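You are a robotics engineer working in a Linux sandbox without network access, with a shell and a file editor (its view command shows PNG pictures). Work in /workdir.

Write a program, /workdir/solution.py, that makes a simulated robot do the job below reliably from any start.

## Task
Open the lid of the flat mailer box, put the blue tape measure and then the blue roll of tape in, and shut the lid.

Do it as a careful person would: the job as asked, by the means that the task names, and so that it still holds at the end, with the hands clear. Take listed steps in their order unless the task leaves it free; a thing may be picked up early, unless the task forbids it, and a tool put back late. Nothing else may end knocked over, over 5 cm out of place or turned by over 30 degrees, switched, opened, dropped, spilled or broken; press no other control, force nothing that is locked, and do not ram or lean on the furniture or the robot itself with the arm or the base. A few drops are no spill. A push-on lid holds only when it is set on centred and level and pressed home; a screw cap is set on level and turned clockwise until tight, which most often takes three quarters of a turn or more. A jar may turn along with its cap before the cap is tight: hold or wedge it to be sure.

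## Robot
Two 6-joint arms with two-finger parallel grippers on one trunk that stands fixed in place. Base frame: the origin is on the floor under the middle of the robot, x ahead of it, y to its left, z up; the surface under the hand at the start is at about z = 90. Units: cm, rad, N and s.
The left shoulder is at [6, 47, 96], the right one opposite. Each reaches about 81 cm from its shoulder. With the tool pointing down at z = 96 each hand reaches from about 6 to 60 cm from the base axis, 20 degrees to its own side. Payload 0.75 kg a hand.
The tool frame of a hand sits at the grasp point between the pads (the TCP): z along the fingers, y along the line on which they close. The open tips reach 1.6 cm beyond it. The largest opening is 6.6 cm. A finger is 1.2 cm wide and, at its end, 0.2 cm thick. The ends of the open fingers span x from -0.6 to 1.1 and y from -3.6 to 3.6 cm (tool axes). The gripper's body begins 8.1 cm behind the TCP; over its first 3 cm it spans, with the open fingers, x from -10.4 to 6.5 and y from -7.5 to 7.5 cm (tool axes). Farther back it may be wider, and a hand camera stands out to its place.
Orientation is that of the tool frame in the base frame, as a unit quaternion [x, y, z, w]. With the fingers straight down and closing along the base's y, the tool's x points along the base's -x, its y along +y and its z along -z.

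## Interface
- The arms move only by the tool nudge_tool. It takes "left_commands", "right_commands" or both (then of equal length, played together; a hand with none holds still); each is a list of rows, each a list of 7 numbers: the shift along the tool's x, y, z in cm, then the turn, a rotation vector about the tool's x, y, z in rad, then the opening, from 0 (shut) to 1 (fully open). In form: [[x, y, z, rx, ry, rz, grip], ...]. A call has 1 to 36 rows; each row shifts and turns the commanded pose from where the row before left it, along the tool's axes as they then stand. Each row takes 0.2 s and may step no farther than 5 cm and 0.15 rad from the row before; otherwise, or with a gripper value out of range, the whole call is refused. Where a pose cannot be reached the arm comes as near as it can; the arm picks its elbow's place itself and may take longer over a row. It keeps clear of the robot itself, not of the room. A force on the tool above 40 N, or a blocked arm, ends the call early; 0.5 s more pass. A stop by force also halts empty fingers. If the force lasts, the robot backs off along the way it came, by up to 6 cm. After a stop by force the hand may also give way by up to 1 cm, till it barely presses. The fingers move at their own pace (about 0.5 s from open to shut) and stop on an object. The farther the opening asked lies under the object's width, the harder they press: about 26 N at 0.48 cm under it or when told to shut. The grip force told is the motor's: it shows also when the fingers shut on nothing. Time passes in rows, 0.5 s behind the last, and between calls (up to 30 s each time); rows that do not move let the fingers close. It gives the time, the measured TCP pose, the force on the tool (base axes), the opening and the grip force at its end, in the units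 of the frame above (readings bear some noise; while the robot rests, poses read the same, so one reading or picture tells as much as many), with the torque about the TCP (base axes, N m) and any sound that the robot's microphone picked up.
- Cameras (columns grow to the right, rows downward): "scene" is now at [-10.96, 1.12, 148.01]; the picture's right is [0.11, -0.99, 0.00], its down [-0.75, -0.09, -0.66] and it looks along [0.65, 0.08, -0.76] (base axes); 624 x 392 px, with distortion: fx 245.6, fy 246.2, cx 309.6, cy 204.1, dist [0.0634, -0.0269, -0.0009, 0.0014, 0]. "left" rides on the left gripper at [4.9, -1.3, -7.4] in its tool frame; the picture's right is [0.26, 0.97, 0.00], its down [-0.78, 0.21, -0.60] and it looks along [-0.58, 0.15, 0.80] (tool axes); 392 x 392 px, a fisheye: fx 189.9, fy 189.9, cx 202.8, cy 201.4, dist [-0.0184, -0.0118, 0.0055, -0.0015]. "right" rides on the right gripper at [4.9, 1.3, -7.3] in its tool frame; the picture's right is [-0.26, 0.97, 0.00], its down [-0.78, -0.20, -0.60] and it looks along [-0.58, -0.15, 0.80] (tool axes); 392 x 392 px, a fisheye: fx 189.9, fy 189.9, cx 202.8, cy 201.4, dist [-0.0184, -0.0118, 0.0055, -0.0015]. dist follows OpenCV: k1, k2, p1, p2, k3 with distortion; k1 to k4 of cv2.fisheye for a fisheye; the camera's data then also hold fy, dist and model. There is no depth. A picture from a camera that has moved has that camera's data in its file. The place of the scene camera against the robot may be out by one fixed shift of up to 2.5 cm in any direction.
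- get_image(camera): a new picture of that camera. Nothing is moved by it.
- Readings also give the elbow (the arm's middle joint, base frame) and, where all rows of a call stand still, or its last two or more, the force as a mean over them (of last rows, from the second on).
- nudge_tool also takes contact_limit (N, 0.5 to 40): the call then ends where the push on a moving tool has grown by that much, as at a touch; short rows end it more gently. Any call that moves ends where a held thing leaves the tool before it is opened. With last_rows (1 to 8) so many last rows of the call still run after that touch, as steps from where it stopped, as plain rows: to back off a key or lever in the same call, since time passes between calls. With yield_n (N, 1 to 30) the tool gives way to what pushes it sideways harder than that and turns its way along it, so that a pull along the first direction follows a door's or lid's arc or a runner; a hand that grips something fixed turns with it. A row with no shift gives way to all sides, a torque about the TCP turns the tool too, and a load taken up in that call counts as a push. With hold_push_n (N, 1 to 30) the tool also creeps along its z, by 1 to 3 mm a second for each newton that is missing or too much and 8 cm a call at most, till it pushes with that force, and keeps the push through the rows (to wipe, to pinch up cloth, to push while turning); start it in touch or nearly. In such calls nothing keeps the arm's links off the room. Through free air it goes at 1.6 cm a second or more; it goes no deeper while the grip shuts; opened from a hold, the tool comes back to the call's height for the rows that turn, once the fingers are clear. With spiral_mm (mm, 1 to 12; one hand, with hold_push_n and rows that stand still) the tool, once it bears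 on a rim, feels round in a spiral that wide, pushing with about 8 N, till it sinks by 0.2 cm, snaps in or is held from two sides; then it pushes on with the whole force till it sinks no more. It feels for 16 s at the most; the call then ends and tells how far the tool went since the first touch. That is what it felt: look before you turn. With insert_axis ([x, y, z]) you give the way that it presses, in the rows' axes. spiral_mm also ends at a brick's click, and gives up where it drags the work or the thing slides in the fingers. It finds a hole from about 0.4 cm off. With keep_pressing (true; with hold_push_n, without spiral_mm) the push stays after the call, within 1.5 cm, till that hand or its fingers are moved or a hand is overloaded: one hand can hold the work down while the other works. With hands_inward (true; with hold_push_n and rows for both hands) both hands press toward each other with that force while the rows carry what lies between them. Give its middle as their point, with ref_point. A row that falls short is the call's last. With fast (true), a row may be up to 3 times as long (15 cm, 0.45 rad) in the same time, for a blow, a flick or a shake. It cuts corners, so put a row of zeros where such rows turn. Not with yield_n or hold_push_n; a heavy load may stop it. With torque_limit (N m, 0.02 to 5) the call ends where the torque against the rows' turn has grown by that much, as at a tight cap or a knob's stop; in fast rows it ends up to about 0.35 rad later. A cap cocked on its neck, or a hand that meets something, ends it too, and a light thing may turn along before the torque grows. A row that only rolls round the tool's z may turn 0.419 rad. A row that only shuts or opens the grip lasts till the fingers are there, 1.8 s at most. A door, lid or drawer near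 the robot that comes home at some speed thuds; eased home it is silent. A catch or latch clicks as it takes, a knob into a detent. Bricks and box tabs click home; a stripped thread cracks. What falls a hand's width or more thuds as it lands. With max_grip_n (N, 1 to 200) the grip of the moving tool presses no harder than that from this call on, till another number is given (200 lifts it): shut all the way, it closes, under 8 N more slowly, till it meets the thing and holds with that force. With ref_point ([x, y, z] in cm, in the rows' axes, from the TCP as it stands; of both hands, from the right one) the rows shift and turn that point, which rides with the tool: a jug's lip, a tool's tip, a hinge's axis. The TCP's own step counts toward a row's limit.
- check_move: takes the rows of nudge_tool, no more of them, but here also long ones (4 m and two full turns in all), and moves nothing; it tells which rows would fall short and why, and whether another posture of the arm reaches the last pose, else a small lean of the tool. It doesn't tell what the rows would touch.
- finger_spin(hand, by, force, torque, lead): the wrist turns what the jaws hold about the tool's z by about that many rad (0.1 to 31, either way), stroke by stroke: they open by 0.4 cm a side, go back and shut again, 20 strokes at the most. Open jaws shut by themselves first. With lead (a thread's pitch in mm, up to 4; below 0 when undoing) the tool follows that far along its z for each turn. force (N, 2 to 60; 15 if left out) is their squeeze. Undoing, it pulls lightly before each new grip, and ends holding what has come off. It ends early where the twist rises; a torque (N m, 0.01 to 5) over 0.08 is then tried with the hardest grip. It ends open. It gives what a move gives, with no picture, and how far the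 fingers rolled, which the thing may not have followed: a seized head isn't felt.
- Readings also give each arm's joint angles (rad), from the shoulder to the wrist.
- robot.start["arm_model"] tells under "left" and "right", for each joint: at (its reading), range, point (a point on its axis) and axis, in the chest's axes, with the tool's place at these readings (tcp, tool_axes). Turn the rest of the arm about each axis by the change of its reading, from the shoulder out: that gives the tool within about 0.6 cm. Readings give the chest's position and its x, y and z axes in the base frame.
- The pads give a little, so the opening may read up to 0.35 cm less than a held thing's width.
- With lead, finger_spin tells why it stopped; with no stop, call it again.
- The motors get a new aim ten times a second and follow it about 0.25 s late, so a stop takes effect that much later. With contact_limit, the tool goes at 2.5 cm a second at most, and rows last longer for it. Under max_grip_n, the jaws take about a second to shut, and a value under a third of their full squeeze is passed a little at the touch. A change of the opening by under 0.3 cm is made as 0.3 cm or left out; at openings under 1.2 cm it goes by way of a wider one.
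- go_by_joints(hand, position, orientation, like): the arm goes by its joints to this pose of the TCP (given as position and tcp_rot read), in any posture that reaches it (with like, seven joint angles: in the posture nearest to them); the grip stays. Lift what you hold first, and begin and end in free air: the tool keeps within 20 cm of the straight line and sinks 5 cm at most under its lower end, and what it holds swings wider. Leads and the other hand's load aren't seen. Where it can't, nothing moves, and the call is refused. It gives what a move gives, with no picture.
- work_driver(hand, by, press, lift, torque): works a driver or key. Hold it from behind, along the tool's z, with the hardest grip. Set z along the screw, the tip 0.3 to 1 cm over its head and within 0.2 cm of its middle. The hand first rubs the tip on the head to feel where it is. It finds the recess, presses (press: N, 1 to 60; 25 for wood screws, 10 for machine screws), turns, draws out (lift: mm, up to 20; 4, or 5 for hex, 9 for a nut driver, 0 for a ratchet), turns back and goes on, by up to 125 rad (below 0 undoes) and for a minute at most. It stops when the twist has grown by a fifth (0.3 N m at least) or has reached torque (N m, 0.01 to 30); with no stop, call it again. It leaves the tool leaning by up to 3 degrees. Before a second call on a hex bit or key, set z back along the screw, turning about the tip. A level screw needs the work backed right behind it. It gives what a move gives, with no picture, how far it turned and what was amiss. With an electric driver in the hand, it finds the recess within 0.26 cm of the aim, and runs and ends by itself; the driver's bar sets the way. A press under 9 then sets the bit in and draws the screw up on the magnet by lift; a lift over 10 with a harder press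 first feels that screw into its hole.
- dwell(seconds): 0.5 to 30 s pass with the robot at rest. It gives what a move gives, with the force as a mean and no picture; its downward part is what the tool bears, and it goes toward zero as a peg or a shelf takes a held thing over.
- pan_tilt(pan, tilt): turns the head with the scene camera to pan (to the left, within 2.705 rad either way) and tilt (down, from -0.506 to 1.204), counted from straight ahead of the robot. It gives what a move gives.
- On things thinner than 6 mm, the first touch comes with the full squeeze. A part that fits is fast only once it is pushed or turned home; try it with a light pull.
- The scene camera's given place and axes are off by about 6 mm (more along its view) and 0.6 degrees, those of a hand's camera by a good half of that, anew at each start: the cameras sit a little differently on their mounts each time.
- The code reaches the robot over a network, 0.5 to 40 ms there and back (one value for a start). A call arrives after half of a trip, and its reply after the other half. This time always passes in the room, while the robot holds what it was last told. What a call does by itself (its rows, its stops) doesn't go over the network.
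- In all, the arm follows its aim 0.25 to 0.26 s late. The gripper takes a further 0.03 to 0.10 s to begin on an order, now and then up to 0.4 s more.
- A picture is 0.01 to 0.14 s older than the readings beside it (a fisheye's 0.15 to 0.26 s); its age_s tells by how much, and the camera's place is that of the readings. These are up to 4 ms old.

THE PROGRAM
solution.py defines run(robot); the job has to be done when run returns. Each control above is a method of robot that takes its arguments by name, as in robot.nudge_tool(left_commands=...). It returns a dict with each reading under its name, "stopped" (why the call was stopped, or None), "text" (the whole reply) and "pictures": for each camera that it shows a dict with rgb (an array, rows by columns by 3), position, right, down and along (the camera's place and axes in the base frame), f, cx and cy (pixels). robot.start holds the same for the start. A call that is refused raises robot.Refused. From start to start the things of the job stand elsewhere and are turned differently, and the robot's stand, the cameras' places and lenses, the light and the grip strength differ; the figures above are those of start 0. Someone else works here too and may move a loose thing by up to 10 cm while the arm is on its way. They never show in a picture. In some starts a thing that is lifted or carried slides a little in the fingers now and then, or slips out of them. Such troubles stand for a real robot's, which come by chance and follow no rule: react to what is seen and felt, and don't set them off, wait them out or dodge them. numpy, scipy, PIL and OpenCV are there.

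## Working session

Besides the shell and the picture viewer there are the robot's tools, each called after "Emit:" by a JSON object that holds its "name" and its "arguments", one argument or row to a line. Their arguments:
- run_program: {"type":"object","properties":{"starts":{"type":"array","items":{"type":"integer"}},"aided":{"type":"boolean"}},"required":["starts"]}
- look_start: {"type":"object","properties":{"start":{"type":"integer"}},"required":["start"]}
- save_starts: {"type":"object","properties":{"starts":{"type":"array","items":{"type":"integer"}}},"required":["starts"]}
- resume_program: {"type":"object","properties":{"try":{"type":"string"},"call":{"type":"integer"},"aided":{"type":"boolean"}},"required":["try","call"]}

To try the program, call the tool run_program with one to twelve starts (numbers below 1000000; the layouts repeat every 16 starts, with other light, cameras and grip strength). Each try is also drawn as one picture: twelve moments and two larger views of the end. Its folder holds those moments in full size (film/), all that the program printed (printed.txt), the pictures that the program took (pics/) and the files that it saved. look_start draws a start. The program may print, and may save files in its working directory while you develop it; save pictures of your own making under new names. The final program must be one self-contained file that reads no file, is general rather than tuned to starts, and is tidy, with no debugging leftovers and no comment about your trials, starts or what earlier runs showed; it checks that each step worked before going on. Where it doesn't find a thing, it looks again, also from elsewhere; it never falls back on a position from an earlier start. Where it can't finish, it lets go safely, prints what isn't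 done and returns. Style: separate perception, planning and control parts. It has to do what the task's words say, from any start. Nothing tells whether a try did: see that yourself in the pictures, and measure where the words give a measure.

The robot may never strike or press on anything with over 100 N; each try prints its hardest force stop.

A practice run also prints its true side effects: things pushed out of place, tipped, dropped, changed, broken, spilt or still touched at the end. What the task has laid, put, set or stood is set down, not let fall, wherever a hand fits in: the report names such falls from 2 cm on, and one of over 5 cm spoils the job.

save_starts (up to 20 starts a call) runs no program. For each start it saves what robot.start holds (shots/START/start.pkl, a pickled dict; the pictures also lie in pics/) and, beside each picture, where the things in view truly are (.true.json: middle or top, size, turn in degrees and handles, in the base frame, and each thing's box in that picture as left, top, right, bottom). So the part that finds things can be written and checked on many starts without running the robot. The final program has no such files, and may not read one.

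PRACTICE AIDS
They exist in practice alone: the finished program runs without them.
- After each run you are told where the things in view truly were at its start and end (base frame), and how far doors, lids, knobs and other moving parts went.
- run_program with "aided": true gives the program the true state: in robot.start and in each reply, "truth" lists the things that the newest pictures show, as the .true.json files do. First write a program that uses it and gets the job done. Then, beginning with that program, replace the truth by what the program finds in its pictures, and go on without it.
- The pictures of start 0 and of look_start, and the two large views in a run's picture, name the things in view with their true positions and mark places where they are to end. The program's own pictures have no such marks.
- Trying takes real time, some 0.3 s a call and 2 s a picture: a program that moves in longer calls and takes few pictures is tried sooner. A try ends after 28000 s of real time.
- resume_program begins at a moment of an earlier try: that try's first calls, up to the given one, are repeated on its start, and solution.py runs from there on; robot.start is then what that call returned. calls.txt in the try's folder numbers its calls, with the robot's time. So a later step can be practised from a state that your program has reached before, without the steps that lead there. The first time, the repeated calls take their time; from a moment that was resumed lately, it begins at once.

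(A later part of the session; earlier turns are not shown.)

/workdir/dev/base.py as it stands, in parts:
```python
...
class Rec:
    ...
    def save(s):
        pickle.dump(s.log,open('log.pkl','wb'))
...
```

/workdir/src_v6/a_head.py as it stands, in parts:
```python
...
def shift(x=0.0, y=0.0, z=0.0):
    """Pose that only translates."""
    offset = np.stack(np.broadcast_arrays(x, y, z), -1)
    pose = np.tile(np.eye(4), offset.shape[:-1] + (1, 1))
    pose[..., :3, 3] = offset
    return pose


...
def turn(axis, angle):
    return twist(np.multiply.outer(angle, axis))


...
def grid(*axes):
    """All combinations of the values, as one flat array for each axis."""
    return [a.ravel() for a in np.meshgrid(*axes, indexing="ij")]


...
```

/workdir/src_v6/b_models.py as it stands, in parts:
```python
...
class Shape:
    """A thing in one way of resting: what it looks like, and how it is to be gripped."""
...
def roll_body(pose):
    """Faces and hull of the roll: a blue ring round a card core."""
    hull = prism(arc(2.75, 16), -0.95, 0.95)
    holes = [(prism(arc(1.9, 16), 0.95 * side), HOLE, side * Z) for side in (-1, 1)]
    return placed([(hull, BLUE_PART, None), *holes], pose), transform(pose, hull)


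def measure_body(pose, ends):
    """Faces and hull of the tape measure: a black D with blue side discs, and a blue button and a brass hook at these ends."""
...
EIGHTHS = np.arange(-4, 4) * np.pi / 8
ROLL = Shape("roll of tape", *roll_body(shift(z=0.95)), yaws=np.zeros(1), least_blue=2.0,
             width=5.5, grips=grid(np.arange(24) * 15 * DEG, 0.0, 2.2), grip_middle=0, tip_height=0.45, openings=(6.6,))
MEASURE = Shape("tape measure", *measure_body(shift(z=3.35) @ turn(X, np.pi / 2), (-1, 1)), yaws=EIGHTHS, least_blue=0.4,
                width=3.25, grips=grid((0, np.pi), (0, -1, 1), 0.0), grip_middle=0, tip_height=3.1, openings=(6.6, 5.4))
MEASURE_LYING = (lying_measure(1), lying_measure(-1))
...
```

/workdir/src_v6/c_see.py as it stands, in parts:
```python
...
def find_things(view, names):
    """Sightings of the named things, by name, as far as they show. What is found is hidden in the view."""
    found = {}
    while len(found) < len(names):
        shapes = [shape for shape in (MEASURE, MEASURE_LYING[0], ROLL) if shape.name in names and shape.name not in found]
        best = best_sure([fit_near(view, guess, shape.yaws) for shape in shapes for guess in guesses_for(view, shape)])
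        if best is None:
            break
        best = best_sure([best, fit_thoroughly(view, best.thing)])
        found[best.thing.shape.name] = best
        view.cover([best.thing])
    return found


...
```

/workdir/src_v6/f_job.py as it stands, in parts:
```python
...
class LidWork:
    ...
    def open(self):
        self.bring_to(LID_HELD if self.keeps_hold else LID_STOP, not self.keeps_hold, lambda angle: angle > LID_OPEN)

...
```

```bash
cd /workdir; cat src/e_control.py src/f_job.py
```

```text
# ======================================================================================
# Control
# ======================================================================================

MAX_ROWS = 36
GRIP_FORCE = 22.0


class Link:
    """The robot together with its latest readings."""

    def __init__(self, robot):
        self.robot = robot
        self.start = robot.start
        self.readings = dict(robot.start)

    def call(self, control, **arguments):
        try:
            reply = getattr(self.robot, control)(**arguments)
        except self.robot.Refused as refusal:
            raise Trouble(f"{control} was refused: {refusal}") from refusal
        self.readings.update(reply)
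        return reply

    def picture(self, camera):
        return self.call("get_image", camera=camera)["pictures"][camera]


class Hand:
    """Moves one hand along poses given in the base frame."""

    def __init__(self, link, side):
        self.link, self.side = link, side
        self.arm = Arm(side, link.start)
        self.home = self.aim = self.pose()
        self.trim = np.zeros(3)
        self.opening = FULL_OPENING

    def reading(self, name):
        return np.array(self.link.readings[f"{self.side}_{name}"])

    def pose(self):
        pose = shift(*self.reading("position"))
        pose[:3, :3] = Rotation.from_quat(self.reading("tcp_rot")).as_matrix()
        return pose

    def width(self):
        return float(self.reading("width"))

    def balls(self):
        """Balls that cover the hand and the arm where they are now."""
        pose = self.pose()
        joints = [origin(pose @ shift(z=-self.arm.hand)), self.reading("elbow"), self.arm.shoulder]
        links = np.vstack([np.linspace(a, b, 10) for a, b in zip(joints, joints[1:])])
        arm_balls = np.column_stack([links, np.full(len(links), ARM_RADIUS)])
        return np.vstack([placed_balls(pose, hand_balls(self.width())), arm_balls])

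    def play(self, rows, **options):
        commands = [[*map(float, row), self.opening / FULL_OPENING] for row in rows]
        return self.link.call("nudge_tool", **{f"{self.side}_commands": commands}, **options)

    def follow(self, path, step=2.5, **options):
        """Goes through the poses at up to step cm a row. Returns why it was stopped, or None."""
        rows, aims = [], []
        aim = self.aim
        for pose in shift(*self.trim) @ np.reshape(path, (-1, 4, 4)):
            change = np.linalg.inv(aim) @ pose
            spin = rotation_vector(change)
            count = int(max(length(origin(change)) / step, length(spin) / 0.13)) + 1
            for k in range(count):
                move = twist(-spin * k / count)[:3, :3] @ origin(change) / count
                rows.append([*move, *spin / count])
                aim = aim @ shift(*move) @ twist(spin / count)
                aims.append(aim)
        for first in range(0, len(rows), MAX_ROWS):
            batch = rows[first:first + MAX_ROWS]
            reply = self.play(batch, **options)
            self.aim = aims[first + len(batch) - 1]
            why = reply["stopped"] or ("out of reach" if "out of reach" in reply["text"] else None)
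            if why:
                self.aim, self.trim = self.pose(), np.zeros(3)
                return why
        return None

    def move(self, path, **options):
        why = self.follow(path, **options)
        if why:
            raise Trouble(f"the {self.side} hand was stopped: {why}")

    def goal(self):
        """Where the hand was last told to be."""
        return shift(*-self.trim) @ self.aim

    def rise(self, by):
        self.move(shift(z=by) @ self.goal(), step=1.2)

    def travel(self, room, goal, load=None):
        """Goes to the goal by a free way; load are the balls round a thing in the hand."""
        if np.allclose(goal, self.goal(), atol=0.01):
            return
        path = plan_travel(self.arm, room, self.goal(), goal, hand_balls(max(self.width(), self.opening)), load)
        self.trim = np.zeros(3)
        self.move(path)

    def settle(self, goal, tolerance=0.3, weights=(1, 1, 1)):
        """Goes to a goal nearby and takes out what the soft joints leave of the way."""
        self.move(goal, step=1.5)
        for _ in range(3):
            error = (origin(goal) - origin(self.pose())) * weights
            if length(error) < tolerance:
                break
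            self.trim = np.clip(self.trim + 0.8 * error, -2, 2)
            self.move(goal, step=1.5)

    def lower(self, goal):
        """Goes down till it meets something, and returns whether it got to the goal. A first stop may be mere friction."""
        if not self.follow(goal, step=0.4, contact_limit=15):
            return True
        return not self.follow(goal, step=0.4, contact_limit=22) and self.pose()[2, 3] < goal[2, 3] + 1.5

    def touch_down(self, goal):
        """Lowers a held thing till the hand no longer follows; in the force reading, friction hides so light a touch."""
        self.follow(shift(z=0.9) @ goal, step=0.4)
        for rise in (0.2, -0.5, -1.2, -1.9):
            height = self.pose()[2, 3]
            if self.follow(shift(z=rise) @ goal, step=0.4) or height - self.pose()[2, 3] < 0.25:
                return

    def set_fingers(self, opening, **options):
        self.opening = opening
        self.play([np.zeros(6)], **options)

    def holds(self, shape):
        return self.opening == 0 and abs(self.width() - shape.width) < 0.9


# ======================================================================================
# The job
# ======================================================================================

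ORDER = (MEASURE.name, ROLL.name)
HEAD_POSES = ((0.0, 0.8), (0.4, 0.8), (-0.4, 0.8), (0.0, 1.05))
LID_HELD, LID_OPEN, LID_SHUT = 107 * DEG, 85 * DEG, 4 * DEG
OUT_OF_THE_WAY = shift(20, -88, 113) @ turn(Z, -70 * DEG) @ DOWN


class Watch:
    """Takes the pictures, and keeps up to date what is known of the bench."""

    def __init__(self, link, hands):
        self.link, self.hands = link, hands
        self.offset, self.wood = np.zeros(3), {}
        self.box = self.overview = self.clutter = None
        self.things, self.in_overview, self.packed = {}, [], set()

    def wanted(self):
        return [name for name in ORDER if name not in self.packed]

    def view(self, camera):
        picture = self.link.picture(camera)
        if camera not in self.wood:
            self.wood[camera] = wood_colour(picture["rgb"])
        return View(picture, self.wood[camera], self.offset if camera == "scene" else 0)

    def scene_view(self):
        view = self.view("scene")
        for hand in self.hands:
            view.hide(hand.balls())
        return view

    def hand_view(self, hand):
        self.link.call("dwell", seconds=0.5)
        view = self.view(hand.side)
        view.hide(placed_balls(hand.pose(), finger_balls(hand.width())))
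        view.cover([self.things[name] for name in self.packed])
        return view

    def turn_head(self, pan, tilt):
        self.link.call("pan_tilt", pan=pan, tilt=tilt)

    def find_box(self):
        for head_pose in HEAD_POSES:
            self.turn_head(*head_pose)
            box = find_shut_box(self.scene_view())
            if box:
                self.offset[2] += BENCH_Z - box.z
                self.box = replace(box, z=BENCH_Z)
                return
        raise Trouble("the box is not to be seen")

    def calibrate(self, hand):
        """Corrects the scene camera's place by the fingertips that are shown to it. Returns whether it saw them."""
        error = camera_error(self.view("scene"), hand.pose(), hand.width())
        if error is not None:
            self.offset -= error
            self.box = replace(self.box, x=self.box.x - error[0], y=self.box.y - error[1])
        return error is not None

    def follow_box(self):
        for _ in range(2):
            box = track_box(self.scene_view(), self.box)
            if box:
                self.box = box
                return box
        raise Trouble("lost sight of the box")

    def survey(self):
        """Looks over the bench for the things that are still to pack, and for what else stands there."""
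        view = self.overview = self.scene_view()
        self.things = {name: self.things[name] for name in self.packed}
        view.cover(self.things.values(), margin=5)
        self.in_overview = [sighting.thing for sighting in find_things(view, self.wanted()).values()]
        self.note(self.in_overview)

    def note(self, things):
        self.things.update({thing.shape.name: thing for thing in things})
        self.clutter = Clutter(clutter_heights(self.overview, self.box, [*self.in_overview, *self.things.values()]))

    def look_round(self, hand):
        """Notes the wanted things that the hand's camera shows."""
        self.note([sighting.thing for sighting in find_things(self.hand_view(hand), self.wanted()).values()])

    def look_closely(self, hand, expected, any_yaw=True):
        """The thing as the hand's camera shows it, where it is expected or elsewhere."""
        name = expected.shape.name
        view = self.hand_view(hand)
        sightings = [fit_thoroughly(view, expected) if any_yaw else fit_near(view, expected, [0]),
                     find_things(view, self.wanted()).get(name)]
        likely = [sighting for sighting in sightings if sighting and sighting.likely()]
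        if not likely:
            raise Trouble(f"the {name} is not where it was")
        thing = max(likely, key=lambda sighting: sighting.score * (1.3 if sighting.thing.is_near(expected) else 1)).thing
        self.note([thing])
        return thing

    def room(self, without=None, lid=True):
        """What is in a hand's way. Card behind the box looks like the bench, so that place is kept clear of anyway."""
        box = self.box
        blocks = box.wall_blocks() + [box.flap_block()] + ([box.lid_block()] if lid else [])
        blocks.append(Block(shift(box.x, box.y, BENCH_Z), (20, -30, 0), (100, 25, 20)))
        return Room(blocks + [thing.block() for name, thing in self.things.items() if name != without], self.clutter)


class LidWork:
    """Opens and shuts the lid with the hand that is next to the box's open end."""

    def __init__(self, watch, hand, keeps_hold):
        self.watch, self.hand, self.keeps_hold = watch, hand, keeps_hold
        self.swing = None
        self.angle = 0.0

    def fork(self, end_angle, leave_at_end):
        """Slides the open fingers round the lid's edge."""
        watch, hand = self.watch, self.hand
        watch.follow_box()
        for _ in range(3):
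            box = watch.box
            swing = plan_swing(hand.arm, watch.room(lid=False), box, end_angle, leave_at_end)
            hand.travel(watch.room(), backed_off(swing.poses(box, box.lid)))
            if watch.follow_box().is_near(box):
                self.swing, self.angle = swing, watch.box.lid
                hand.settle(backed_off(self.fork_pose()), 0.5)
                hand.settle(self.fork_pose(), 0.5)
                return
        raise Trouble("the box does not stay where it is")

    def fork_pose(self):
        return self.swing.poses(self.watch.box, self.angle)

    def swing_to(self, end_angle):
        """Takes the lid along in stages, and follows the box if it slides."""
        angles = np.linspace(self.angle, end_angle, int(abs(end_angle - self.angle) / (3.5 * DEG)) + 2)[1:]
        for stage in np.array_split(angles, len(angles) // 9 + 1):
            self.hand.move(self.swing.poses(self.watch.box, stage))
            self.angle = stage[-1]
            if abs(self.watch.follow_box().lid - self.angle) > 25 * DEG:
                raise Trouble("the lid did not come along")

    def leave(self):
        if self.swing:
            self.swing = None
            self.hand.move(backed_off(self.hand.goal()), step=1.5)

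    def bring_to(self, end_angle, leave_at_end, is_there):
        for _ in range(3):
            try:
                if not self.swing:
                    self.fork(end_angle, leave_at_end)
                self.swing_to(end_angle)
                if leave_at_end:
                    self.leave()
                if is_there(self.watch.follow_box().lid):
                    return
            except Trouble as trouble:
                print(f"Trying the lid again: {trouble}.")
            self.leave()
        raise Trouble("the lid does not stay where it is put")

    def open(self):
        self.bring_to(LID_HELD if self.keeps_hold else LID_STOP, not self.keeps_hold, lambda angle: angle > LID_OPEN)

    def shut(self):
        self.bring_to(0.0, True, lambda angle: angle < LID_SHUT)


class Packing:
    """Takes things from the bench and sets them down in the open box."""

    def __init__(self, watch, hand):
        self.watch, self.hand = watch, hand
        self.retakes = 0

    def pack(self, name):
        """A thing that slips out is taken up again and set down. If it has landed in the box, that is tried twice."""
        for _ in range(10):
            try:
                thing = self.locate(name)
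                if self.retakes or not self.watch.box.holds(thing):
                    self.retakes = max(self.retakes - 1, 0)
                    thing = self.transfer(name)
                if self.watch.box.holds(thing):
                    self.watch.packed.add(name)
                    return
            except Trouble as trouble:
                print(f"Trying the {name} again: {trouble}.")
                self.withdraw()
        raise Trouble(f"the {name} could not be put in")

    def locate(self, name):
        """Looks for a thing with the scene camera, then from above with the hand's."""
        watch, hand = self.watch, self.hand
        last_places = [watch.things[name].middle()] if name in watch.things else []
        last_places.append(origin(hand.pose()))
        hand.travel(watch.room(), hand.home)
        watch.follow_box()
        watch.survey()
        for point in last_places + search_points(watch.box):
            if name in watch.things:
                break
            pose = plan_look(hand.arm, watch.room(), point)
            if pose is not None:
                hand.travel(watch.room(), pose)
                watch.look_round(hand)
        if name not in watch.things:
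            raise Trouble(f"the {name} is not to be seen")
        return watch.things[name]

    def transfer(self, name):
        """Brings a thing into the box, and returns it as it is seen afterwards."""
        watch, hand = self.watch, self.hand
        room = watch.room(without=name)
        extra_cost = hindrance(hand.arm, room, watch.box, ROLL) if name != ROLL.name else None
        grip = self.reach_for(name, extra_cost)
        thing = watch.things[name]
        held = self.grasp(thing, grip)
        try:
            place = self.set_down_in_box(thing.shape, held, extra_cost)
        except Trouble:
            self.retakes = 0 if hand.holds(thing.shape) else 2
            if hand.holds(thing.shape):
                self.set_down(thing.shape, held, replace(thing, z=BENCH_Z).pose())
            raise
        self.retakes = 0
        hand.set_fingers(release_opening(thing.shape))
        hand.rise(10)
        return watch.look_closely(hand, Thing.at(thing.shape, place))

    def reach_for(self, name, extra_cost):
        """Brings the open fingers down beside a thing, with two looks at it on the way. Returns the grip."""
        watch, hand = self.watch, self.hand
        for _ in range(4):
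            planned = watch.things[name]
            grip = plan_transfer(hand.arm, watch.room(without=name), watch.box, planned, extra_cost)
            hand.opening = grip.opening
            hand.travel(watch.room(), planned.pose() @ grip.stations[HOVER])
            thing = watch.look_closely(hand, planned)
            if thing.is_near(planned):
                hand.settle(thing.pose() @ grip.stations[OVER], 0.4)
                thing = watch.look_closely(hand, thing, any_yaw=False)
            if thing.is_near(planned):
                hand.settle(thing.pose() @ grip.stations[OVER], 0.25)
                if not hand.lower(thing.pose() @ grip.stations[BESIDE]):
                    raise Trouble("the fingers met something on their way down")
                return grip
        raise Trouble(f"the {name} does not stay where it is")

    def grasp(self, thing, grip):
        """Returns the tool's pose in the thing's frame. Its height there counts from the bench, on which the thing stands."""
        hand, stations = self.hand, thing.pose() @ grip.stations
        if not np.allclose(stations[BESIDE], stations[AROUND]):
            hand.settle(stations[BESIDE], 0.4)
            hand.move(stations[AROUND], step=0.75)
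        hand.settle(stations[GRIPPING], 0.25)
        hand.set_fingers(0, max_grip_n=GRIP_FORCE)
        if not hand.holds(thing.shape):
            raise Trouble(f"the fingers closed to {hand.width():.1f} cm")
        return shift(z=thing.z - BENCH_Z) @ grip.in_thing

    def set_down_in_box(self, shape, held, extra_cost):
        """Returns the place. If the hand comes to rest too high, or the box has moved meanwhile, it tries once more."""
        watch, hand = self.watch, self.hand
        watch.follow_box()
        for _ in range(2):
            box = watch.box
            place, _ = plan_drop(hand.arm, watch.room(without=shape.name), box, shape, held, extra_cost)
            height = self.set_down(shape, held, place)
            if watch.follow_box().is_near(box) and height < 1.6:
                break
        return place

    def set_down(self, shape, held, place):
        """Carries the held thing to a place and lowers it. Returns how far above it the hand came to rest."""
        hand, goal = self.hand, place @ held
        room, load = self.watch.room(without=shape.name), load_balls(shape, held)
        hand.move(plan_lift(hand.arm, room, hand.goal(), np.vstack([hand_balls(shape.width), load])), step=1.2)
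        hand.travel(room, shift(z=CARRY_HEIGHT) @ goal, load)
        hand.settle(shift(z=CARRY_HEIGHT) @ goal, 0.4, weights=(1, 1, 0))
        hand.touch_down(goal)
        if not hand.holds(shape):
            raise Trouble(f"the {shape.name} is no longer in the fingers")
        return hand.pose()[2, 3] - goal[2, 3]

    def withdraw(self):
        """Opens the fingers and takes the hand straight up, clear of the things."""
        self.hand.set_fingers(FULL_OPENING)
        self.hand.follow(shift(z=max(BENCH_Z + 13 - self.hand.pose()[2, 3], 0)) @ self.hand.goal(), step=1.2)


class Job:
    def __init__(self, robot):
        link = Link(robot)
        self.left, self.right = Hand(link, "left"), Hand(link, "right")
        self.watch = Watch(link, (self.left, self.right))
        self.packing = Packing(self.watch, self.left)
        self.lid = None

    def steps(self):
        return [("find the box", self.prepare), ("open the lid", lambda: self.lid.open()),
                *[(f"put the {name} in", lambda name=name: self.packing.pack(name)) for name in ORDER],
                ("shut the lid", self.shut)]

    def prepare(self):
        """Finds the box, squares the scene camera with the hands and shares out the work."""
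        watch, left = self.watch, self.left
        watch.find_box()
        watch.survey()
        for pose in plan_show(left.arm, watch.room(), watch.box, watch.overview.eye):
            left.travel(watch.room(), pose)
            if watch.calibrate(left):
                break
        else:
            raise Trouble("the scene camera does not show the fingertips")
        left.travel(watch.room(), left.home)
        watch.follow_box()
        watch.survey()
        if np.cos(watch.box.heading) > 0:
            self.right.move(between(self.right.goal(), OUT_OF_THE_WAY))
            self.lid = LidWork(watch, left, keeps_hold=False)
        else:
            self.lid = LidWork(watch, self.right, keeps_hold=True)

    def shut(self):
        self.left.set_fingers(FULL_OPENING)
        self.left.travel(self.watch.room(), self.left.home)
        self.lid.shut()

    def stand_clear(self):
        """Lowers the lid if a hand still keeps it up, and takes the hands away."""
        if self.lid and self.lid.swing:
            self.shut()
        if self.lid:
            for hand in (self.left, self.lid.hand):
                hand.travel(self.watch.room(), hand.home)


def run(robot):
    job = Job(robot)
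    steps = job.steps()
    try:
        while steps:
            steps[0][1]()
            steps.pop(0)
        print("Done: both things are in the box, and its lid is shut.")
    except Trouble as trouble:
        print(f"Stopped, as {trouble}. Not done: {', '.join(name for name, _ in steps)}.")
    try:
        job.stand_clear()
    except Trouble as trouble:
        print(f"The hands stay where they are, as {trouble}.")
```

```bash
cd /workdir; cat build.sh; ls dev; cat dev/mishap.py; nproc
```

```text
#!/bin/bash
# usage: build.sh [dev]
cd /workdir; cat src/*.py > solution.py; [ "$1" = dev ] && cat dev/log.py >> solution.py; python -c "import ast;ast.parse(open('solution.py').read())" && wc -l solution.py
a.txt
b.txt
base.py
bench.out
bench.pkl
cal.pkl
cam.py
clutter.pkl
crop.py
data.py
e1.py
e2.py
flap.py
flip.txt
grip_overlay.py
last_mishap_build.py
lib.py
log.py
lying.pkl
lying.py
m0.png
m1.png
mishap.py
mkbench.py
mkcache.py
mkcal.py
mkresume.sh
mkx4.sh
mont.py
off.pkl
plain_022.py
plain_027.py
plain_052.py
plan_test.py
rbase.py
rect.py
resume.py
shots.py
show.py
stub_job.py
sum.py
t5.py
t6.py
t_229.py
t_308.py
t_308b.py
t_amb.py
t_bench.py
t_box.py
t_brown.py
t_brown2.py
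t_cal.py
t_cal2.py
t_carry.py
t_clutter.py
t_ev.py
t_false.py
t_find.py
t_flap.py
t_fric.py
t_g2.py
t_gun.py
t_hand.py
t_lift.py
t_look.py
t_low.py
t_ly.py
t_ly2.py
t_ly3.py
t_ly4.py
t_ly5.py
t_near.py
t_one.py
t_plan.py
t_ring.py
t_scene.py
t_stap.py
t_start.py
t_sw2.py
t_sw3.py
t_swing.py
t_things.py
t_trk.py
t_trk2.py
t_zoom.py
wedge.py
x1.py
x2.py
x3.py
x4.py
x5.py
x6.py

# ---------------- deliberate mishaps (practice only) ----------------
import os
_MODE = int(os.getcwd().split('start')[-1]) // 16
_done = set()
_sd = Packing.set_down
def set_down(self, shape, held, place):
    hand = self.hand
    if shape.name not in _done:
        _done.add(shape.name)
        if _MODE % 2 == 0 and shape is MEASURE:
            hand.rise(2.5); foot = hand.goal() @ np.linalg.inv(held)
            ways = [foot @ shift(z=1.5) @ turn(X, s * np.linspace(0, 42, 7) * DEG) @ shift(z=-1.5) @ held for s in (-1, 1)]
            hand.move(min(ways, key=lambda w: self.watch.room(without=shape.name).cost(hand.arm, w, hand_balls(6.6)).max()))
            hand.set_fingers(6.6); hand.rise(8); _log('MISHAP tipped'); raise Trouble('tipped on purpose')
        if _MODE % 2 == 1:
            goal = place @ held; hand.rise(2.5)
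            hand.travel(self.watch.room(without=shape.name), shift(z=8) @ goal, load_balls(shape, held))
            hand.set_fingers(6.6); _log('MISHAP dropped'); raise Trouble('dropped on purpose')
    return _sd(self, shape, held, place)
Packing.set_down = set_down
2
```

```bash
cd /workdir; cat dev/mkresume.sh; echo ------; cat dev/resume.py; echo ------; cat dev/log.py; echo ------; cat dev/x6.py; echo -----; cat dev/mkx4.sh; echo ----; cat dev/t_bench.py; echo ----; cat dev/mkbench.py; echo ---; cat dev/base.py; cat dev/rbase.py
```

```text
cd /workdir; ./build.sh dev; cat dev/resume.py $1 >> solution.py; sed -i 's/for _ in range(8):/for _ in range(3):/' solution.py
------

# ---------------- resuming with an open lid (practice only) ----------------
import os
def resumed_job(robot):
    n = int(os.getcwd().split('start')[-1])
    first = pickle.load(open(f'/workdir/shots/{n}/start.pkl', 'rb'))
    now = dict(first); now.update(robot.dwell(seconds=0.5)); robot.start = first
    job = Job(robot); link = job.watch.link; link.readings.update(now)
    for h in (job.left, job.right): h.aim = h.pose(); h.opening = min(h.width() + 0.05, 6.6)
    w = job.watch; w.wood = {c: wood_colour(first['pictures'][c]['rgb']) for c in ('scene',)}
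    for t in json.load(open(f'/workdir/shots/{n}/pics/000_scene.true.json'))['things']: _T[t['name']] = t
    b = find_shut_box(View(first['pictures']['scene'], w.wood['scene'])); tb = _tb(); w.offset = np.array([tb[0] - b.x, tb[1] - b.y, 90 - b.z])
    w.view('scene'); tb = _tb(); w.box = Box(tb[0], tb[1], tb[2] * DEG, tb[3] * DEG); w.survey()
    return job
import json
_grasp = Packing.grasp
def grasp(self, thing, grip):
    self.watch.view('left'); _log(_n(), 'before', _tt(thing.shape.name))
    try: _grasp(self, thing, grip)
    finally: self.watch.view('left'); _log(_n(), 'after', _tt(thing.shape.name), origin(self.hand.pose()) - origin(thing.pose() @ grip.in_thing))
Packing.grasp = grasp
def _run(robot):
    job = resumed_job(robot); job.packing.withdraw()
    try: job.packing.pack(MEASURE.name)
    except Trouble as t: print(t)
------


# ---------------- development logging ----------------
import pickle, time, traceback
np.set_printoptions(precision=1, suppress=True, linewidth=200)
SHAPES = (MEASURE, MEASURE_LYING[0], ROLL, MEASURE_LYING[1])
_T, _SHOTS, _LOG, _TAG = {}, [], [], ['']
def _log(*a): _LOG.append(' '.join(str(x) for x in a))
def _tb():
    b = _T['white-lined mailer box']; return np.array([*b['centre'][:2], b['yaw'] - 90, _T['white-lined mailer box lid']['now']])
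def _tt(name): return _T.get({'tape measure': 'tape measure', 'roll of tape': 'insulating tape roll'}[name])
_call = Link.call
def call(self, control, **a):
    r = _call(self, control, **a); self.n = getattr(self, 'n', 0) + 1
    for t in r.get('truth', []): _T[t['name']] = t
    if control == 'get_image':
        cam = a['camera']
        _SHOTS.append(dict(tag=_TAG[0], n=self.n, cam=cam, pic=r['pictures'][cam], truth=dict(_T), seen=[t['name'] for t in r.get('truth', [])], offset=_W[0].offset.copy(), box=_W[0].box and vars(_W[0].box).copy(),
            things={k: (SHAPES.index(v.shape), v.x, v.y, v.yaw, v.z) for k, v in _W[0].things.items()}, packed=set(_W[0].packed),
            readings={k: v for k, v in self.readings.items() if k not in ('pictures', 'truth', 'text', 'arm_model')}))
    if r.get('stopped'): _log('  #%d STOP' % self.n, r['stopped'][:330], a.get('contact_limit', ''))
    return r
Link.call = call
_W = []
_init = Watch.__init__
def init(self, *a): _init(self, *a); _W.append(self)
Watch.__init__ = init
def _wrap(cls, name, after):
    f = getattr(cls, name)
    def g(self, *a, **k):
        _TAG[0] = name
        r = f(self, *a, **k); after(self, a, r); return r
    setattr(cls, name, g)
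def _boxline(w):
    b = w.box; e = np.array([b.x, b.y, b.heading / DEG, b.lid / DEG]); s = str(e)
    if _T:
        d = e - _tb(); d[2] = (d[2] + 180) % 360 - 180; s += ' err %s' % d
    return s
def _thingline(t):
    s = '%s%s %s' % (t.shape.name[:4], '_L_M'[SHAPES.index(t.shape)].strip('_'), np.array([t.x, t.y, t.z, t.yaw / DEG]))
    u = _tt(t.shape.name) if _T else None
    if u: s += ' err %s' % np.array([t.x - u['centre'][0], t.y - u['centre'][1], t.z - u['foot_top_z'][0], 0 if t.shape is ROLL else (t.yaw / DEG - u['yaw'] + 90) % 180 - 90])
    return s
def _n(): return '#%d s%d' % (_W[0].link.n, len(_SHOTS) - 1)
_wrap(Watch, 'find_box', lambda w, a, r: _log(_n(), 'find_box', _boxline(w), 'offset', w.offset))
_wrap(Watch, 'calibrate', lambda w, a, r: _log(_n(), 'calibrate', r, _boxline(w), 'offset', w.offset))
_wrap(Watch, 'follow_box', lambda w, a, r: _log(_n(), 'box', _boxline(w)))
_wrap(Watch, 'survey', lambda w, a, r: _log(_n(), 'survey', *[_thingline(t) for t in w.in_overview]))
_wrap(Watch, 'look_round', lambda w, a, r: _log(_n(), 'round', *[_thingline(t) for t in w.things.values()]))
_wrap(Watch, 'look_closely', lambda w, a, r: _log(_n(), 'close', _thingline(r), 'hand', origin(a[0].pose())))
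_wrap(Hand, 'lower', lambda h, a, r: _log(_n(), 'lower', r, origin(h.pose()) - origin(a[0]), h.reading('force')))
_wrap(Hand, 'touch_down', lambda h, a, r: _log(_n(), 'touch_down', origin(h.pose()) - origin(a[0]), 'aim', origin(h.goal()) - origin(a[0]), h.reading('force')))
_wrap(Hand, 'set_fingers', lambda h, a, r: _log(_n(), 'fingers', a[0], h.width(), 'at', origin(h.pose()), 'lean %.0f' % (np.arccos(-h.pose()[2, 2]) / DEG)))
_wrap(LidWork, 'fork', lambda l, a, r: _log(_n(), 'forked', l.hand.side, l.swing.flip, *(l.swing.stands / (1, DEG, DEG)).T.round().astype(int)))
_run = run
def run(robot):
    t0 = time.process_time()
    try: _run(robot)
    finally:
        open('log.txt', 'w').write('\n'.join(_LOG) + '\ncpu %.0f\n' % (time.process_time() - t0))
        pickle.dump(dict(start=robot.start, shots=_SHOTS), open('shots.pkl', 'wb'))
------

def tm():
    t = _T['tape measure']; return '%s yaw %s tilt %s' % (t['centre'], t['yaw'], t['tilt'])
def pack(self, name):
    w, h = self.watch, self.hand; rng = np.random.default_rng(0)
    try: self.locate(name); self.transfer(name)
    except Trouble as t: self.withdraw()
    for k, depth in enumerate(DEPTHS):
        for s in MEASURE_LYING: object.__setattr__(s, 'grips', (s.grips[0], depth * np.array([1, -1]), (4.2 + depth) * np.array([1, -1])))
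        try:
            self.locate(name)
            if w.things[name].shape not in MEASURE_LYING: _log('TRIAL NOT LYING', tm()); break
            grip = self.reach_for(name, None); th = w.things[name]; before = tm()
            held = self.grasp(th, grip); w0 = h.width(); room = w.room(without=name)
            places = [shift(rng.uniform(30, 40), rng.uniform(32, 46), 90) @ turn(Z, th.yaw + rng.uniform(-.7, .7)) for _ in range(10)]
            costs = [room.cost(h.arm, (q @ held)[None], hand_balls(6.6))[0] + crowding(room.distance(origin(q)[None] + 2 * Z)[0] - 6) for q in places]
            self.set_down(th.shape, held, places[int(np.argmin(costs))]); w1 = h.width(); h.set_fingers(6.6); h.rise(10)
            _log('TRIAL', depth, 'OK', w0, w1, 'lean %.0f' % (np.arccos(min(-held[2, 2], 1)) / DEG), 'run-in %.1f' % (np.linalg.inv(grip.stations[BESIDE]) @ grip.stations[AROUND])[0, 3], SHAPES.index(th.shape), before)
        except Trouble as t:
            _log('TRIAL', depth, 'FAILED', str(t)[:90], tm()); self.withdraw()
    raise Trouble('trials over')
Packing.pack = pack
Job.stand_clear = lambda self: None
DEPTHS = (-0.5, 0.1) * 5
_pg = plan_grip
def plan_grip(arm, room, thing, lean):
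    if thing.shape in MEASURE_LYING:
        g = _pg(arm, room, replace(thing, shape=replace(thing.shape, grips=[a[1:] for a in thing.shape.grips])), lean)
        h = _pg(arm, room, thing, lean); h.cost += 30
        return min(g, h, key=lambda k: k.cost)
    return _pg(arm, room, thing, lean)
-----
cd /workdir; ./build.sh dev; cat dev/rbase.py dev/x4.py >> solution.py; echo "$1" >> solution.py
----
"""Fits on the benchmark hand views, for variants of the evidence."""
from lib import *
import lib, multiprocessing as mp
B=pickle.load(open('bench.pkl','rb'))
import os
if os.environ.get('M'): B=[b for b in B if b['name']==MEASURE.name]
base=lib.classify
def variant(kb,kd,wd=1.0,c=0.3):
    def f(rgb,wood):
        e=base(rgb,wood); blue=(e[BLUE]+1)/2; dark=(e[DARK]+1)/2
        e[DARK_BLUE]=2*(wd*dark+kb*blue-c)-1; e[DARK]=2*(dark-kd*blue)-1
        return e
    return f
def one(a):
    k,var=a; b=B[k]
    if var: lib.classify=variant(*var)
    v=hview(b,b['wood']); t=b['true'][b['name']]; T=Thing(SHAPES[t[0]],*t[1:]); rng=np.random.default_rng(k)
    g=replace(T,x=T.x+rng.normal()*.6,y=T.y+rng.normal()*.6,yaw=T.yaw+rng.normal()*.1)
    s=fit_thing(v,g,True)
    wrong=0
    if T.shape is not ROLL:
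        o=MEASURE if T.shape is MEASURE_LYING else MEASURE_LYING
        w=fit_thing(v,replace(g,shape=o),True); w=max(w,fit_thing(v,w.thing,True),key=lambda s:s.score); wrong=w.score
    d=to_local(T.pose(),origin(s.thing.pose()))
    return [t[0],*d,0 if T.shape is ROLL else ((s.thing.yaw-T.yaw)/DEG+90)%180-90,s.score,s.agreement,wrong/s.score]
if __name__=='__main__':
    for var in eval(sys.argv[1]):
        with mp.Pool(2) as p: R=np.array(p.map(one,[(k,var) for k in range(len(B))]))
        print('variant',var)
        for sh in range(3):
            r=R[R[:,0]==sh]
            if len(r): print(' shape',sh,len(r),'rms',np.sqrt((r[:,1:5]**2).mean(0)),'max',np.abs(r[:,1:5]).max(0),'score min %.1f agree min %.2f wrong max %.2f p90 %.2f'%(r[:,5].min(),r[:,6].min(),r[:,7].max(),np.percentile(r[:,7],90)))
        if len(sys.argv)>2:
            for b,r in zip(B,R):
                if np.abs(r[1:4]).max()>0.9 or abs(r[4])>7 or r[7]>0.85 or r[5]<12: print('   ',b['run'],b['i'],r)
----
"""Collects hand views of things at rest from all aided runs into bench.pkl"""
from lib import *
import os
out=[]
for p in sorted(glob.glob('/workdir/runs/*/shots.pkl')):
    d=pickle.load(open(p,'rb')); shots=d['shots'] if isinstance(d,dict) else d
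    L=[(i,s) for i,s in enumerate(shots) if s['cam']=='left']
    if not L: continue
    wood=wood_colour(L[0][1]['pic']['rgb']); last=[]
    for i,s in L:
        T=tdict(s['truth'])
        if 'tape measure' not in T or 'insulating tape roll' not in T: continue
        th=tthings(T); P=tool(s['readings'],'left')
        for name,t in th.items():
            loc=to_local(P,t.middle())
            if t.z<91 and s['readings']['left_width']>5.2 and 3.0<loc[2]<17 and np.hypot(*loc[:2])<6.5:
                key=np.append(origin(P),t.middle())
                if any(np.abs(key-k).max()<0.35 for k in last): continue
                last.append(key)
                out.append(dict(run=p.split('/')[-2],i=i,pic=s['pic'],cam='left',readings=s['readings'],wood=wood,name=name,true={k:(SHAPES.index(v.shape),v.x,v.y,v.yaw,v.z) for k,v in th.items()},box=vars(tbox(T))))
pickle.dump(out,open('bench.pkl','wb'))
import collections
print(len(out),collections.Counter((o['run'],o['true'][o['name']][0]) for o in out))
---
import pickle, time
import numpy as np
from scipy.spatial.transform import Rotation as Rot
np.set_printoptions(precision=2, suppress=True, linewidth=200)
def unit(v):
    v=np.asarray(v,float); return v/np.linalg.norm(v)
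def frame(z,y):
    z=unit(z); y=unit(np.asarray(y,float)-z*np.dot(y,z)); return np.column_stack([np.cross(y,z),y,z])
class Rec:
    def __init__(s,robot):
        s.r=robot; s.log=[('start',{},robot.start)]; s.last=robot.start; s.Refused=robot.Refused
    def __getattr__(s,n):
        f=getattr(s.r,n)
        def g(**k):
            o=f(**k); s.log.append((n,k,o))
            if 'left_position' in o: s.last=o
            return o
        return g
    def save(s):
        pickle.dump(s.log,open('log.pkl','wb'))
def pose(o,h):
    return np.array(o[h+'_position'],float), Rot.from_quat(o[h+'_tcp_rot']).as_matrix()
def rows_for(p,R,wps,step=3.0,turn=0.12):
    rows=[]
    for (q,Q,g) in wps:
        rv=Rot.from_matrix(R.T@Q).as_rotvec(); d=np.asarray(q)-p
        n=max(1,int(np.ceil(max(np.linalg.norm(d)/step,np.linalg.norm(rv)/turn))))
        for i in range(n):
            rows.append([float(x) for x in [*(R.T@d/n),*(rv/n),g]])
            R=R@Rot.from_rotvec(rv/n).as_matrix()
        p=np.asarray(q,float)
    return rows
class Arm:
    def __init__(s,r,h):
        s.r=r; s.h=h; s.p,s.R=pose(r.last,h); s.g=1.0
    def go(s,wps,step=3.0,turn=0.12,**k):
        rows=rows_for(s.p,s.R,wps,step,turn)
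        for i in range(0,len(rows),36):
            o=s.r.nudge_tool(**{s.h+'_commands':rows[i:i+36]},**k)
            if o['stopped']: print('STOPPED',o['stopped']); break
        s.p,s.R,s.g=np.array(wps[-1][0],float),wps[-1][1],wps[-1][2]
        p,R=pose(o,s.h)
        print(s.h,'cmd',s.p,'err',p-s.p,'rot',np.degrees(Rot.from_matrix(R@s.R.T).as_rotvec()),'F',o[s.h+'_force'],'w',o[s.h+'_width'],'q',o[s.h+'_joint angles'],'t',o['clock'])
        return o
def things(o): return {t['name']:t for t in o.get('truth',[])}

# ---------------- resuming with an open lid (practice only) ----------------
import os, json
def resumed_job(robot):
    n = int(os.getcwd().split('start')[-1].split('_')[0].split('/')[0])
    first = pickle.load(open(f'/workdir/shots/{n}/start.pkl', 'rb'))
    now = dict(first); now.update(robot.dwell(seconds=0.5)); robot.start = first
    job = Job(robot); link = job.watch.link; link.readings.update(now)
    for h in (job.left, job.right): h.aim = h.pose(); h.opening = min(h.width() + 0.05, 6.6)
    w = job.watch; w.wood = {c: wood_colour(first['pictures'][c]['rgb']) for c in ('scene',)}
    for t in json.load(open(f'/workdir/shots/{n}/pics/000_scene.true.json'))['things']: _T[t['name']] = t
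    b = find_shut_box(View(first['pictures']['scene'], w.wood['scene'])); tb = _tb(); w.offset = np.array([tb[0] - b.x, tb[1] - b.y, 90 - b.z])
    w.view('scene'); tb = _tb(); w.box = Box(tb[0], tb[1], tb[2] * DEG, tb[3] * DEG); w.survey()
    return job
def tm():
    t = _T['tape measure']; return '%s yaw %s tilt %s z %s' % (t['centre'], t['yaw'], t['tilt'], t['foot_top_z'])
```

```bash
cd /workdir; python - <<'E'
from PIL import Image
import glob
fs=['097_scene','100_left','104_left','107_left','110_left','114_left','117_left','120_left','124_left']
W=Image.new('RGB',(392*4,392*2+400))
im=Image.open('runs/053_start334/pics/097_scene.png'); W.paste(im,(0,0)); W.paste(im.crop((250,160,350,240)).resize((500,400),Image.LANCZOS),(640,0))
for i,f in enumerate(fs[1:]):
    W.paste(Image.open(f'runs/053_start334/pics/{f}.png'),(392*(i%4),400+392*(i//4)))
W.save('dev/m0.png')
E
```

```text
(no output)
```

View /workdir/dev/m0.png

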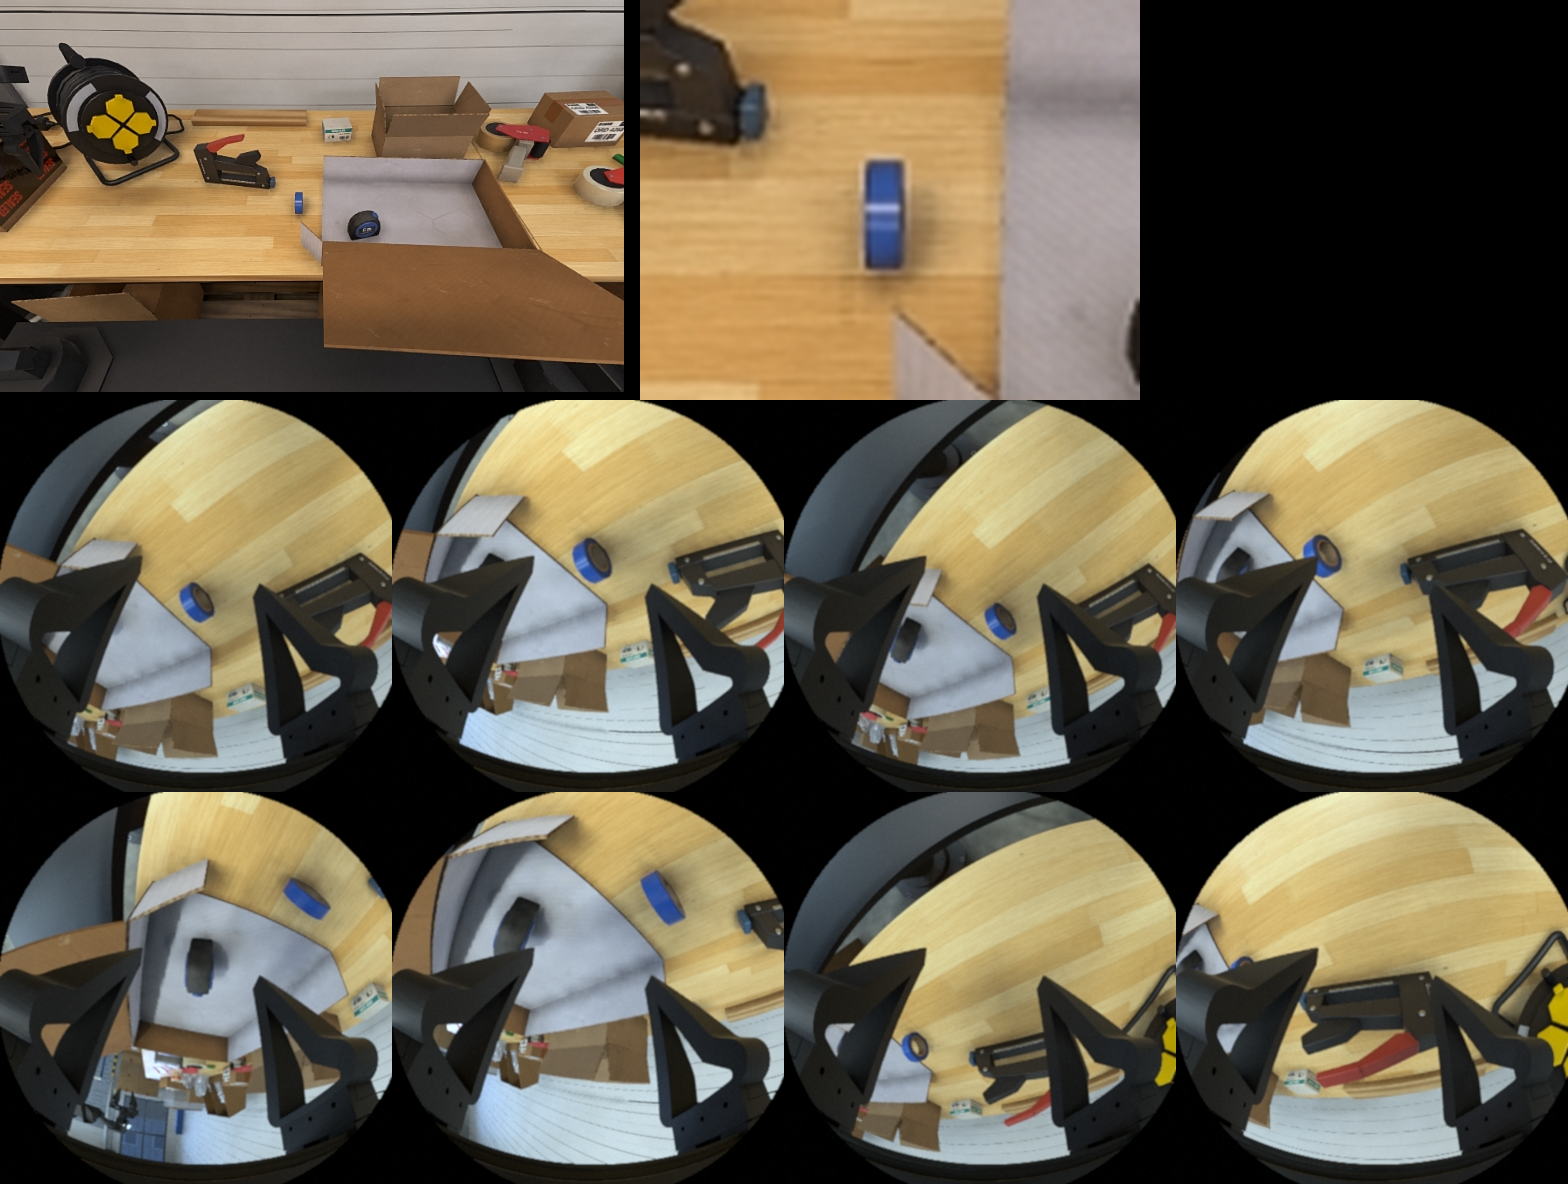

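```bash
cd /workdir; cp -r src src_v6b 2>/dev/null; python - <<'E'
import re
p='src/b_models.py'; s=open(p).read()
s=s.replace('''MEASURE = Shape("tape measure", *measure_body(shift(z=3.35)''','''ROLL_ON_EDGE = Shape("roll of tape", *roll_body(shift(z=2.6) @ turn(X, np.pi / 2)), yaws=EIGHTHS, least_blue=2.0,
                     width=1.9, grips=grid((0, np.pi), 0.0, 0.0), grip_middle=0, tip_height=2.4, openings=(6.6, 4.6))
MEASURE = Shape("tape measure", *measure_body(shift(z=3.35)''')
open(p,'w').write(s)
p='src/c_see.py'; s=open(p).read()
s=s.replace('''        shapes = [shape for shape in (MEASURE, MEASURE_LYING[0], ROLL) if shape.name in names and shape.name not in found]
''','''        shapes = [shape for shape in (MEASURE, MEASURE_LYING[0], ROLL, ROLL_ON_EDGE) if shape.name in set(names) - set(found)]
''')
open(p,'w').write(s)
E
sed -i 's/^SHAPES = (MEASURE, MEASURE_LYING\[0\], ROLL, MEASURE_LYING\[1\])/SHAPES = (MEASURE, MEASURE_LYING[0], ROLL, MEASURE_LYING[1], ROLL_ON_EDGE)/; s/_L_M/_L_ME/' dev/log.py; cat dev/lib.py; cat dev/t_false.py; cat dev/t_scene.py; cat runs/053_start334/pics/100_left.json; ls runs/*/shots.pkl | wc -l
```

```text
import sys; sys.path.insert(0,'/workdir/dev')
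import glob,os
_src=''.join(open(f).read() for f in sorted(glob.glob('/workdir/'+os.environ.get('SRC','src')+'/*.py')))
exec(compile(_src,'all','exec'))
from data import load,truth,run_shots,RUNS,mont,pickle
np.set_printoptions(precision=2, suppress=True, linewidth=200)
def tdict(T): return T if isinstance(T,dict) else {t['name']:t for t in T}
def tbox(T):
    b=T['white-lined mailer box']; return Box(*b['centre'][:2],(b['yaw']-90)*DEG,T['white-lined mailer box lid']['now']*DEG)
def tthings(T):
    out={}
    for sh,n in((MEASURE,'tape measure'),(ROLL,'insulating tape roll')):
        t=T[n]
        if sh is MEASURE and t['tilt']>60: sh=LY
        out[sh.name]=Thing(sh,*t['centre'][:2],t['yaw']*DEG,t['foot_top_z'][0])
    return out
def overlay(view,solids,zoom=1.0,corner=(0,0),size=None,gamma=0.7):
    im=view.lens['rgb'][:,:,::-1]; corner=np.array(corner,float)
    size=size or (int(im.shape[1]*zoom),int(im.shape[0]*zoom))
    im=cv2.warpAffine(np.ascontiguousarray(im),np.column_stack([np.eye(2),-corner])*zoom,size,flags=cv2.INTER_CUBIC)
    im=np.clip((im/255.)**gamma*255,0,255).astype(np.uint8)
    for s in solids:
        c=view.paint(np.zeros(im.shape[:2],np.uint8),s.patches(view.eye),corner,zoom)
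        e=(c!=np.roll(c,1,0))|(c!=np.roll(c,1,1)); im[e]=(0,255,0)
    return im
def tool(readings,side):
    p=shift(*readings[side+'_position']); p[:3,:3]=Rotation.from_quat(readings[side+'_tcp_rot']).as_matrix(); return p
def moved_balls(pose,b): return np.column_stack([transform(pose,b[:,:3]),b[:,3]])
def hview(s,wood=None):
    v=View(s['pic'],wood if wood is not None else wood_colour(s['pic']['rgb'])); v.hide(moved_balls(tool(s['readings'],s['cam']),finger_balls(s['readings'][s['cam']+'_width']))); return v
if 'SHAPES' not in globals():
    SHAPES=(MEASURE,MEASURE_LYING[0],ROLL,MEASURE_LYING[1]); LY=MEASURE_LYING[0]
else: LY=SHAPES[1]
"""True sightings against the best false ones (true things covered)."""
from shots import *
def row(s): return np.array([s.score,s.agreement,s.in_sight,s.blue_area])
def false_ones(v,close):
    cells = bench_cells(2.0)[:, :, 0]; view=v
    seen = view.sample(view.clear, cells)
    blue, dark = (view.sample((view.evidence[look] + 1) / 2 * view.clear, cells) for look in (BLUE, DARK))
    core, surround = (ndimage.gaussian_filter(dark, width) / (ndimage.gaussian_filter(seen, width) + 0.01) for width in (2, 5))
    interest = ((core - 0.7 * surround) * np.sqrt(ndimage.gaussian_filter(blue, 2))* (surround < 0.7) * (cells[..., 0] > BENCH_FRONT))
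    S=[fit_thing(view, Thing(shape, x, y), close) for x, y, _ in cells.reshape(-1, 3)[peaks(interest, 5, 0.005, 3)] for shape in SHAPES]
    return [s for s in S if s.fits() and s.blue_area>0.1]
def report(tag,v,T,close,names):
    tt=tthings(T); out=[]
    for n in names: out.append('%s %s'%(n[:4],row(fit_thing(v,tt[n],close))))
    v.cover(tt.values(),6 if close else 4); F=sorted(false_ones(v,close),key=lambda s:-s.score)
    print(tag,*out,'| false',*['%d(%.0f,%.0f)%s'%(SHAPES.index(s.thing.shape),s.thing.x,s.thing.y,row(s)) for s in F[:2]],flush=True)
if sys.argv[1]=='scene':
    for i in range(0,36):
        st=load(i); T=tdict(truth(i,'scene')); tb=tbox(T); pic=st['pictures']['scene']; wood=wood_colour(pic['rgb'])
        def mk(off):
            v=View(pic,wood,off)
            for side in('left','right'): v.hide(Hand(FakeLink(st,st),side).balls())
            return v
        b=find_shut_box(mk(0)); report('%d %s'%(i,wood),mk(np.array([tb.x-b.x,tb.y-b.y,90-b.z])),T,False,ORDER[:1])
else:
    for run in sys.argv[2:]:
        d=load_run(run); last=None
        for i,s in enumerate(d['shots']):
            if s['cam']!='left': continue
            n=ORDER[len(s['packed'])]; p=np.array(s['readings']['left_position'])
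            if (n,round(p[2]/3),round(p[1]/5)) in d.setdefault('done',[]): continue
            d['done'].append((n,round(p[2]/3),round(p[1]/5)))
            report('%s s%d z%.0f'%(run[-2:],i,p[2]),shot_view(d,s),s['truth'],True,[n])
"""find_things on the saved start pictures, for variants of the evidence."""
from shots import *
import lib, multiprocessing as mp, os
from t_bench import variant
def mk(st,off):
    pic=st['pictures']['scene']; v=View(pic,wood_colour(pic['rgb']),off)
    for side in('left','right'): v.hide(Hand(FakeLink(st,st),side).balls())
    return v
def offset(i):
    st=load(i); tb=tbox(tdict(truth(i,'scene'))); b=find_shut_box(mk(st,0)); return np.array([tb.x-b.x,tb.y-b.y,90-b.z])
N=sorted(int(p.split('/')[-1]) for p in glob.glob('/workdir/shots/*') if p.split('/')[-1].isdigit())
OFF=pickle.load(open('off.pkl','rb')) if os.path.exists('off.pkl') else {}
def one(a):
    i,var=a
    if var: lib.classify=variant(*var)
    F=find_things(mk(load(i),OFF[i]),ORDER); out=[]
    for n,th in tthings(tdict(truth(i,'scene'))).items():
        if n in F:
            s=F[n]; f=s.thing
            out.append([f.shape is th.shape,f.x-th.x,f.y-th.y,wrap(2*(f.yaw-th.yaw))/2/DEG if th.shape is MEASURE else 0,s.score,s.agreement,s.blue_area])
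        else: out.append([np.nan]*7)
    return out
if __name__=='__main__':
    new=[i for i in N if i not in OFF]
    with mp.Pool(2) as p: OFF.update(zip(new,p.map(offset,new)))
    pickle.dump(OFF,open('off.pkl','wb'))
    for var in eval(sys.argv[1]):
        with mp.Pool(2) as p: R=np.array(p.map(one,[(i,var) for i in N]),float)
        print('variant',var)
        for k in range(2):
            r=R[:,k]; ok=r[:,0]==1
            print(' ',ORDER[k],'missing',[N[j] for j in np.flatnonzero(np.isnan(r[:,0]))],'wrong',[N[j] for j in np.flatnonzero(r[:,0]==0)],'rms',np.sqrt((r[ok,1:4]**2).mean(0)),'max',np.abs(r[ok,1:4]).max(0),'min',r[ok,4:].min(0))
{"position": [32.05, 11.64, 114.12], "right": [0.5979, 0.8015, -0.0094], "down": [0.6399, -0.4703, 0.6079], "along": [0.4828, -0.3694, -0.794], "f": 189.9, "cx": 202.8, "cy": 201.4, "fy": 189.9, "dist": [-0.0184, -0.0118, 0.0055, -0.0015], "model": "fisheye", "age_s": 0.225}100
```

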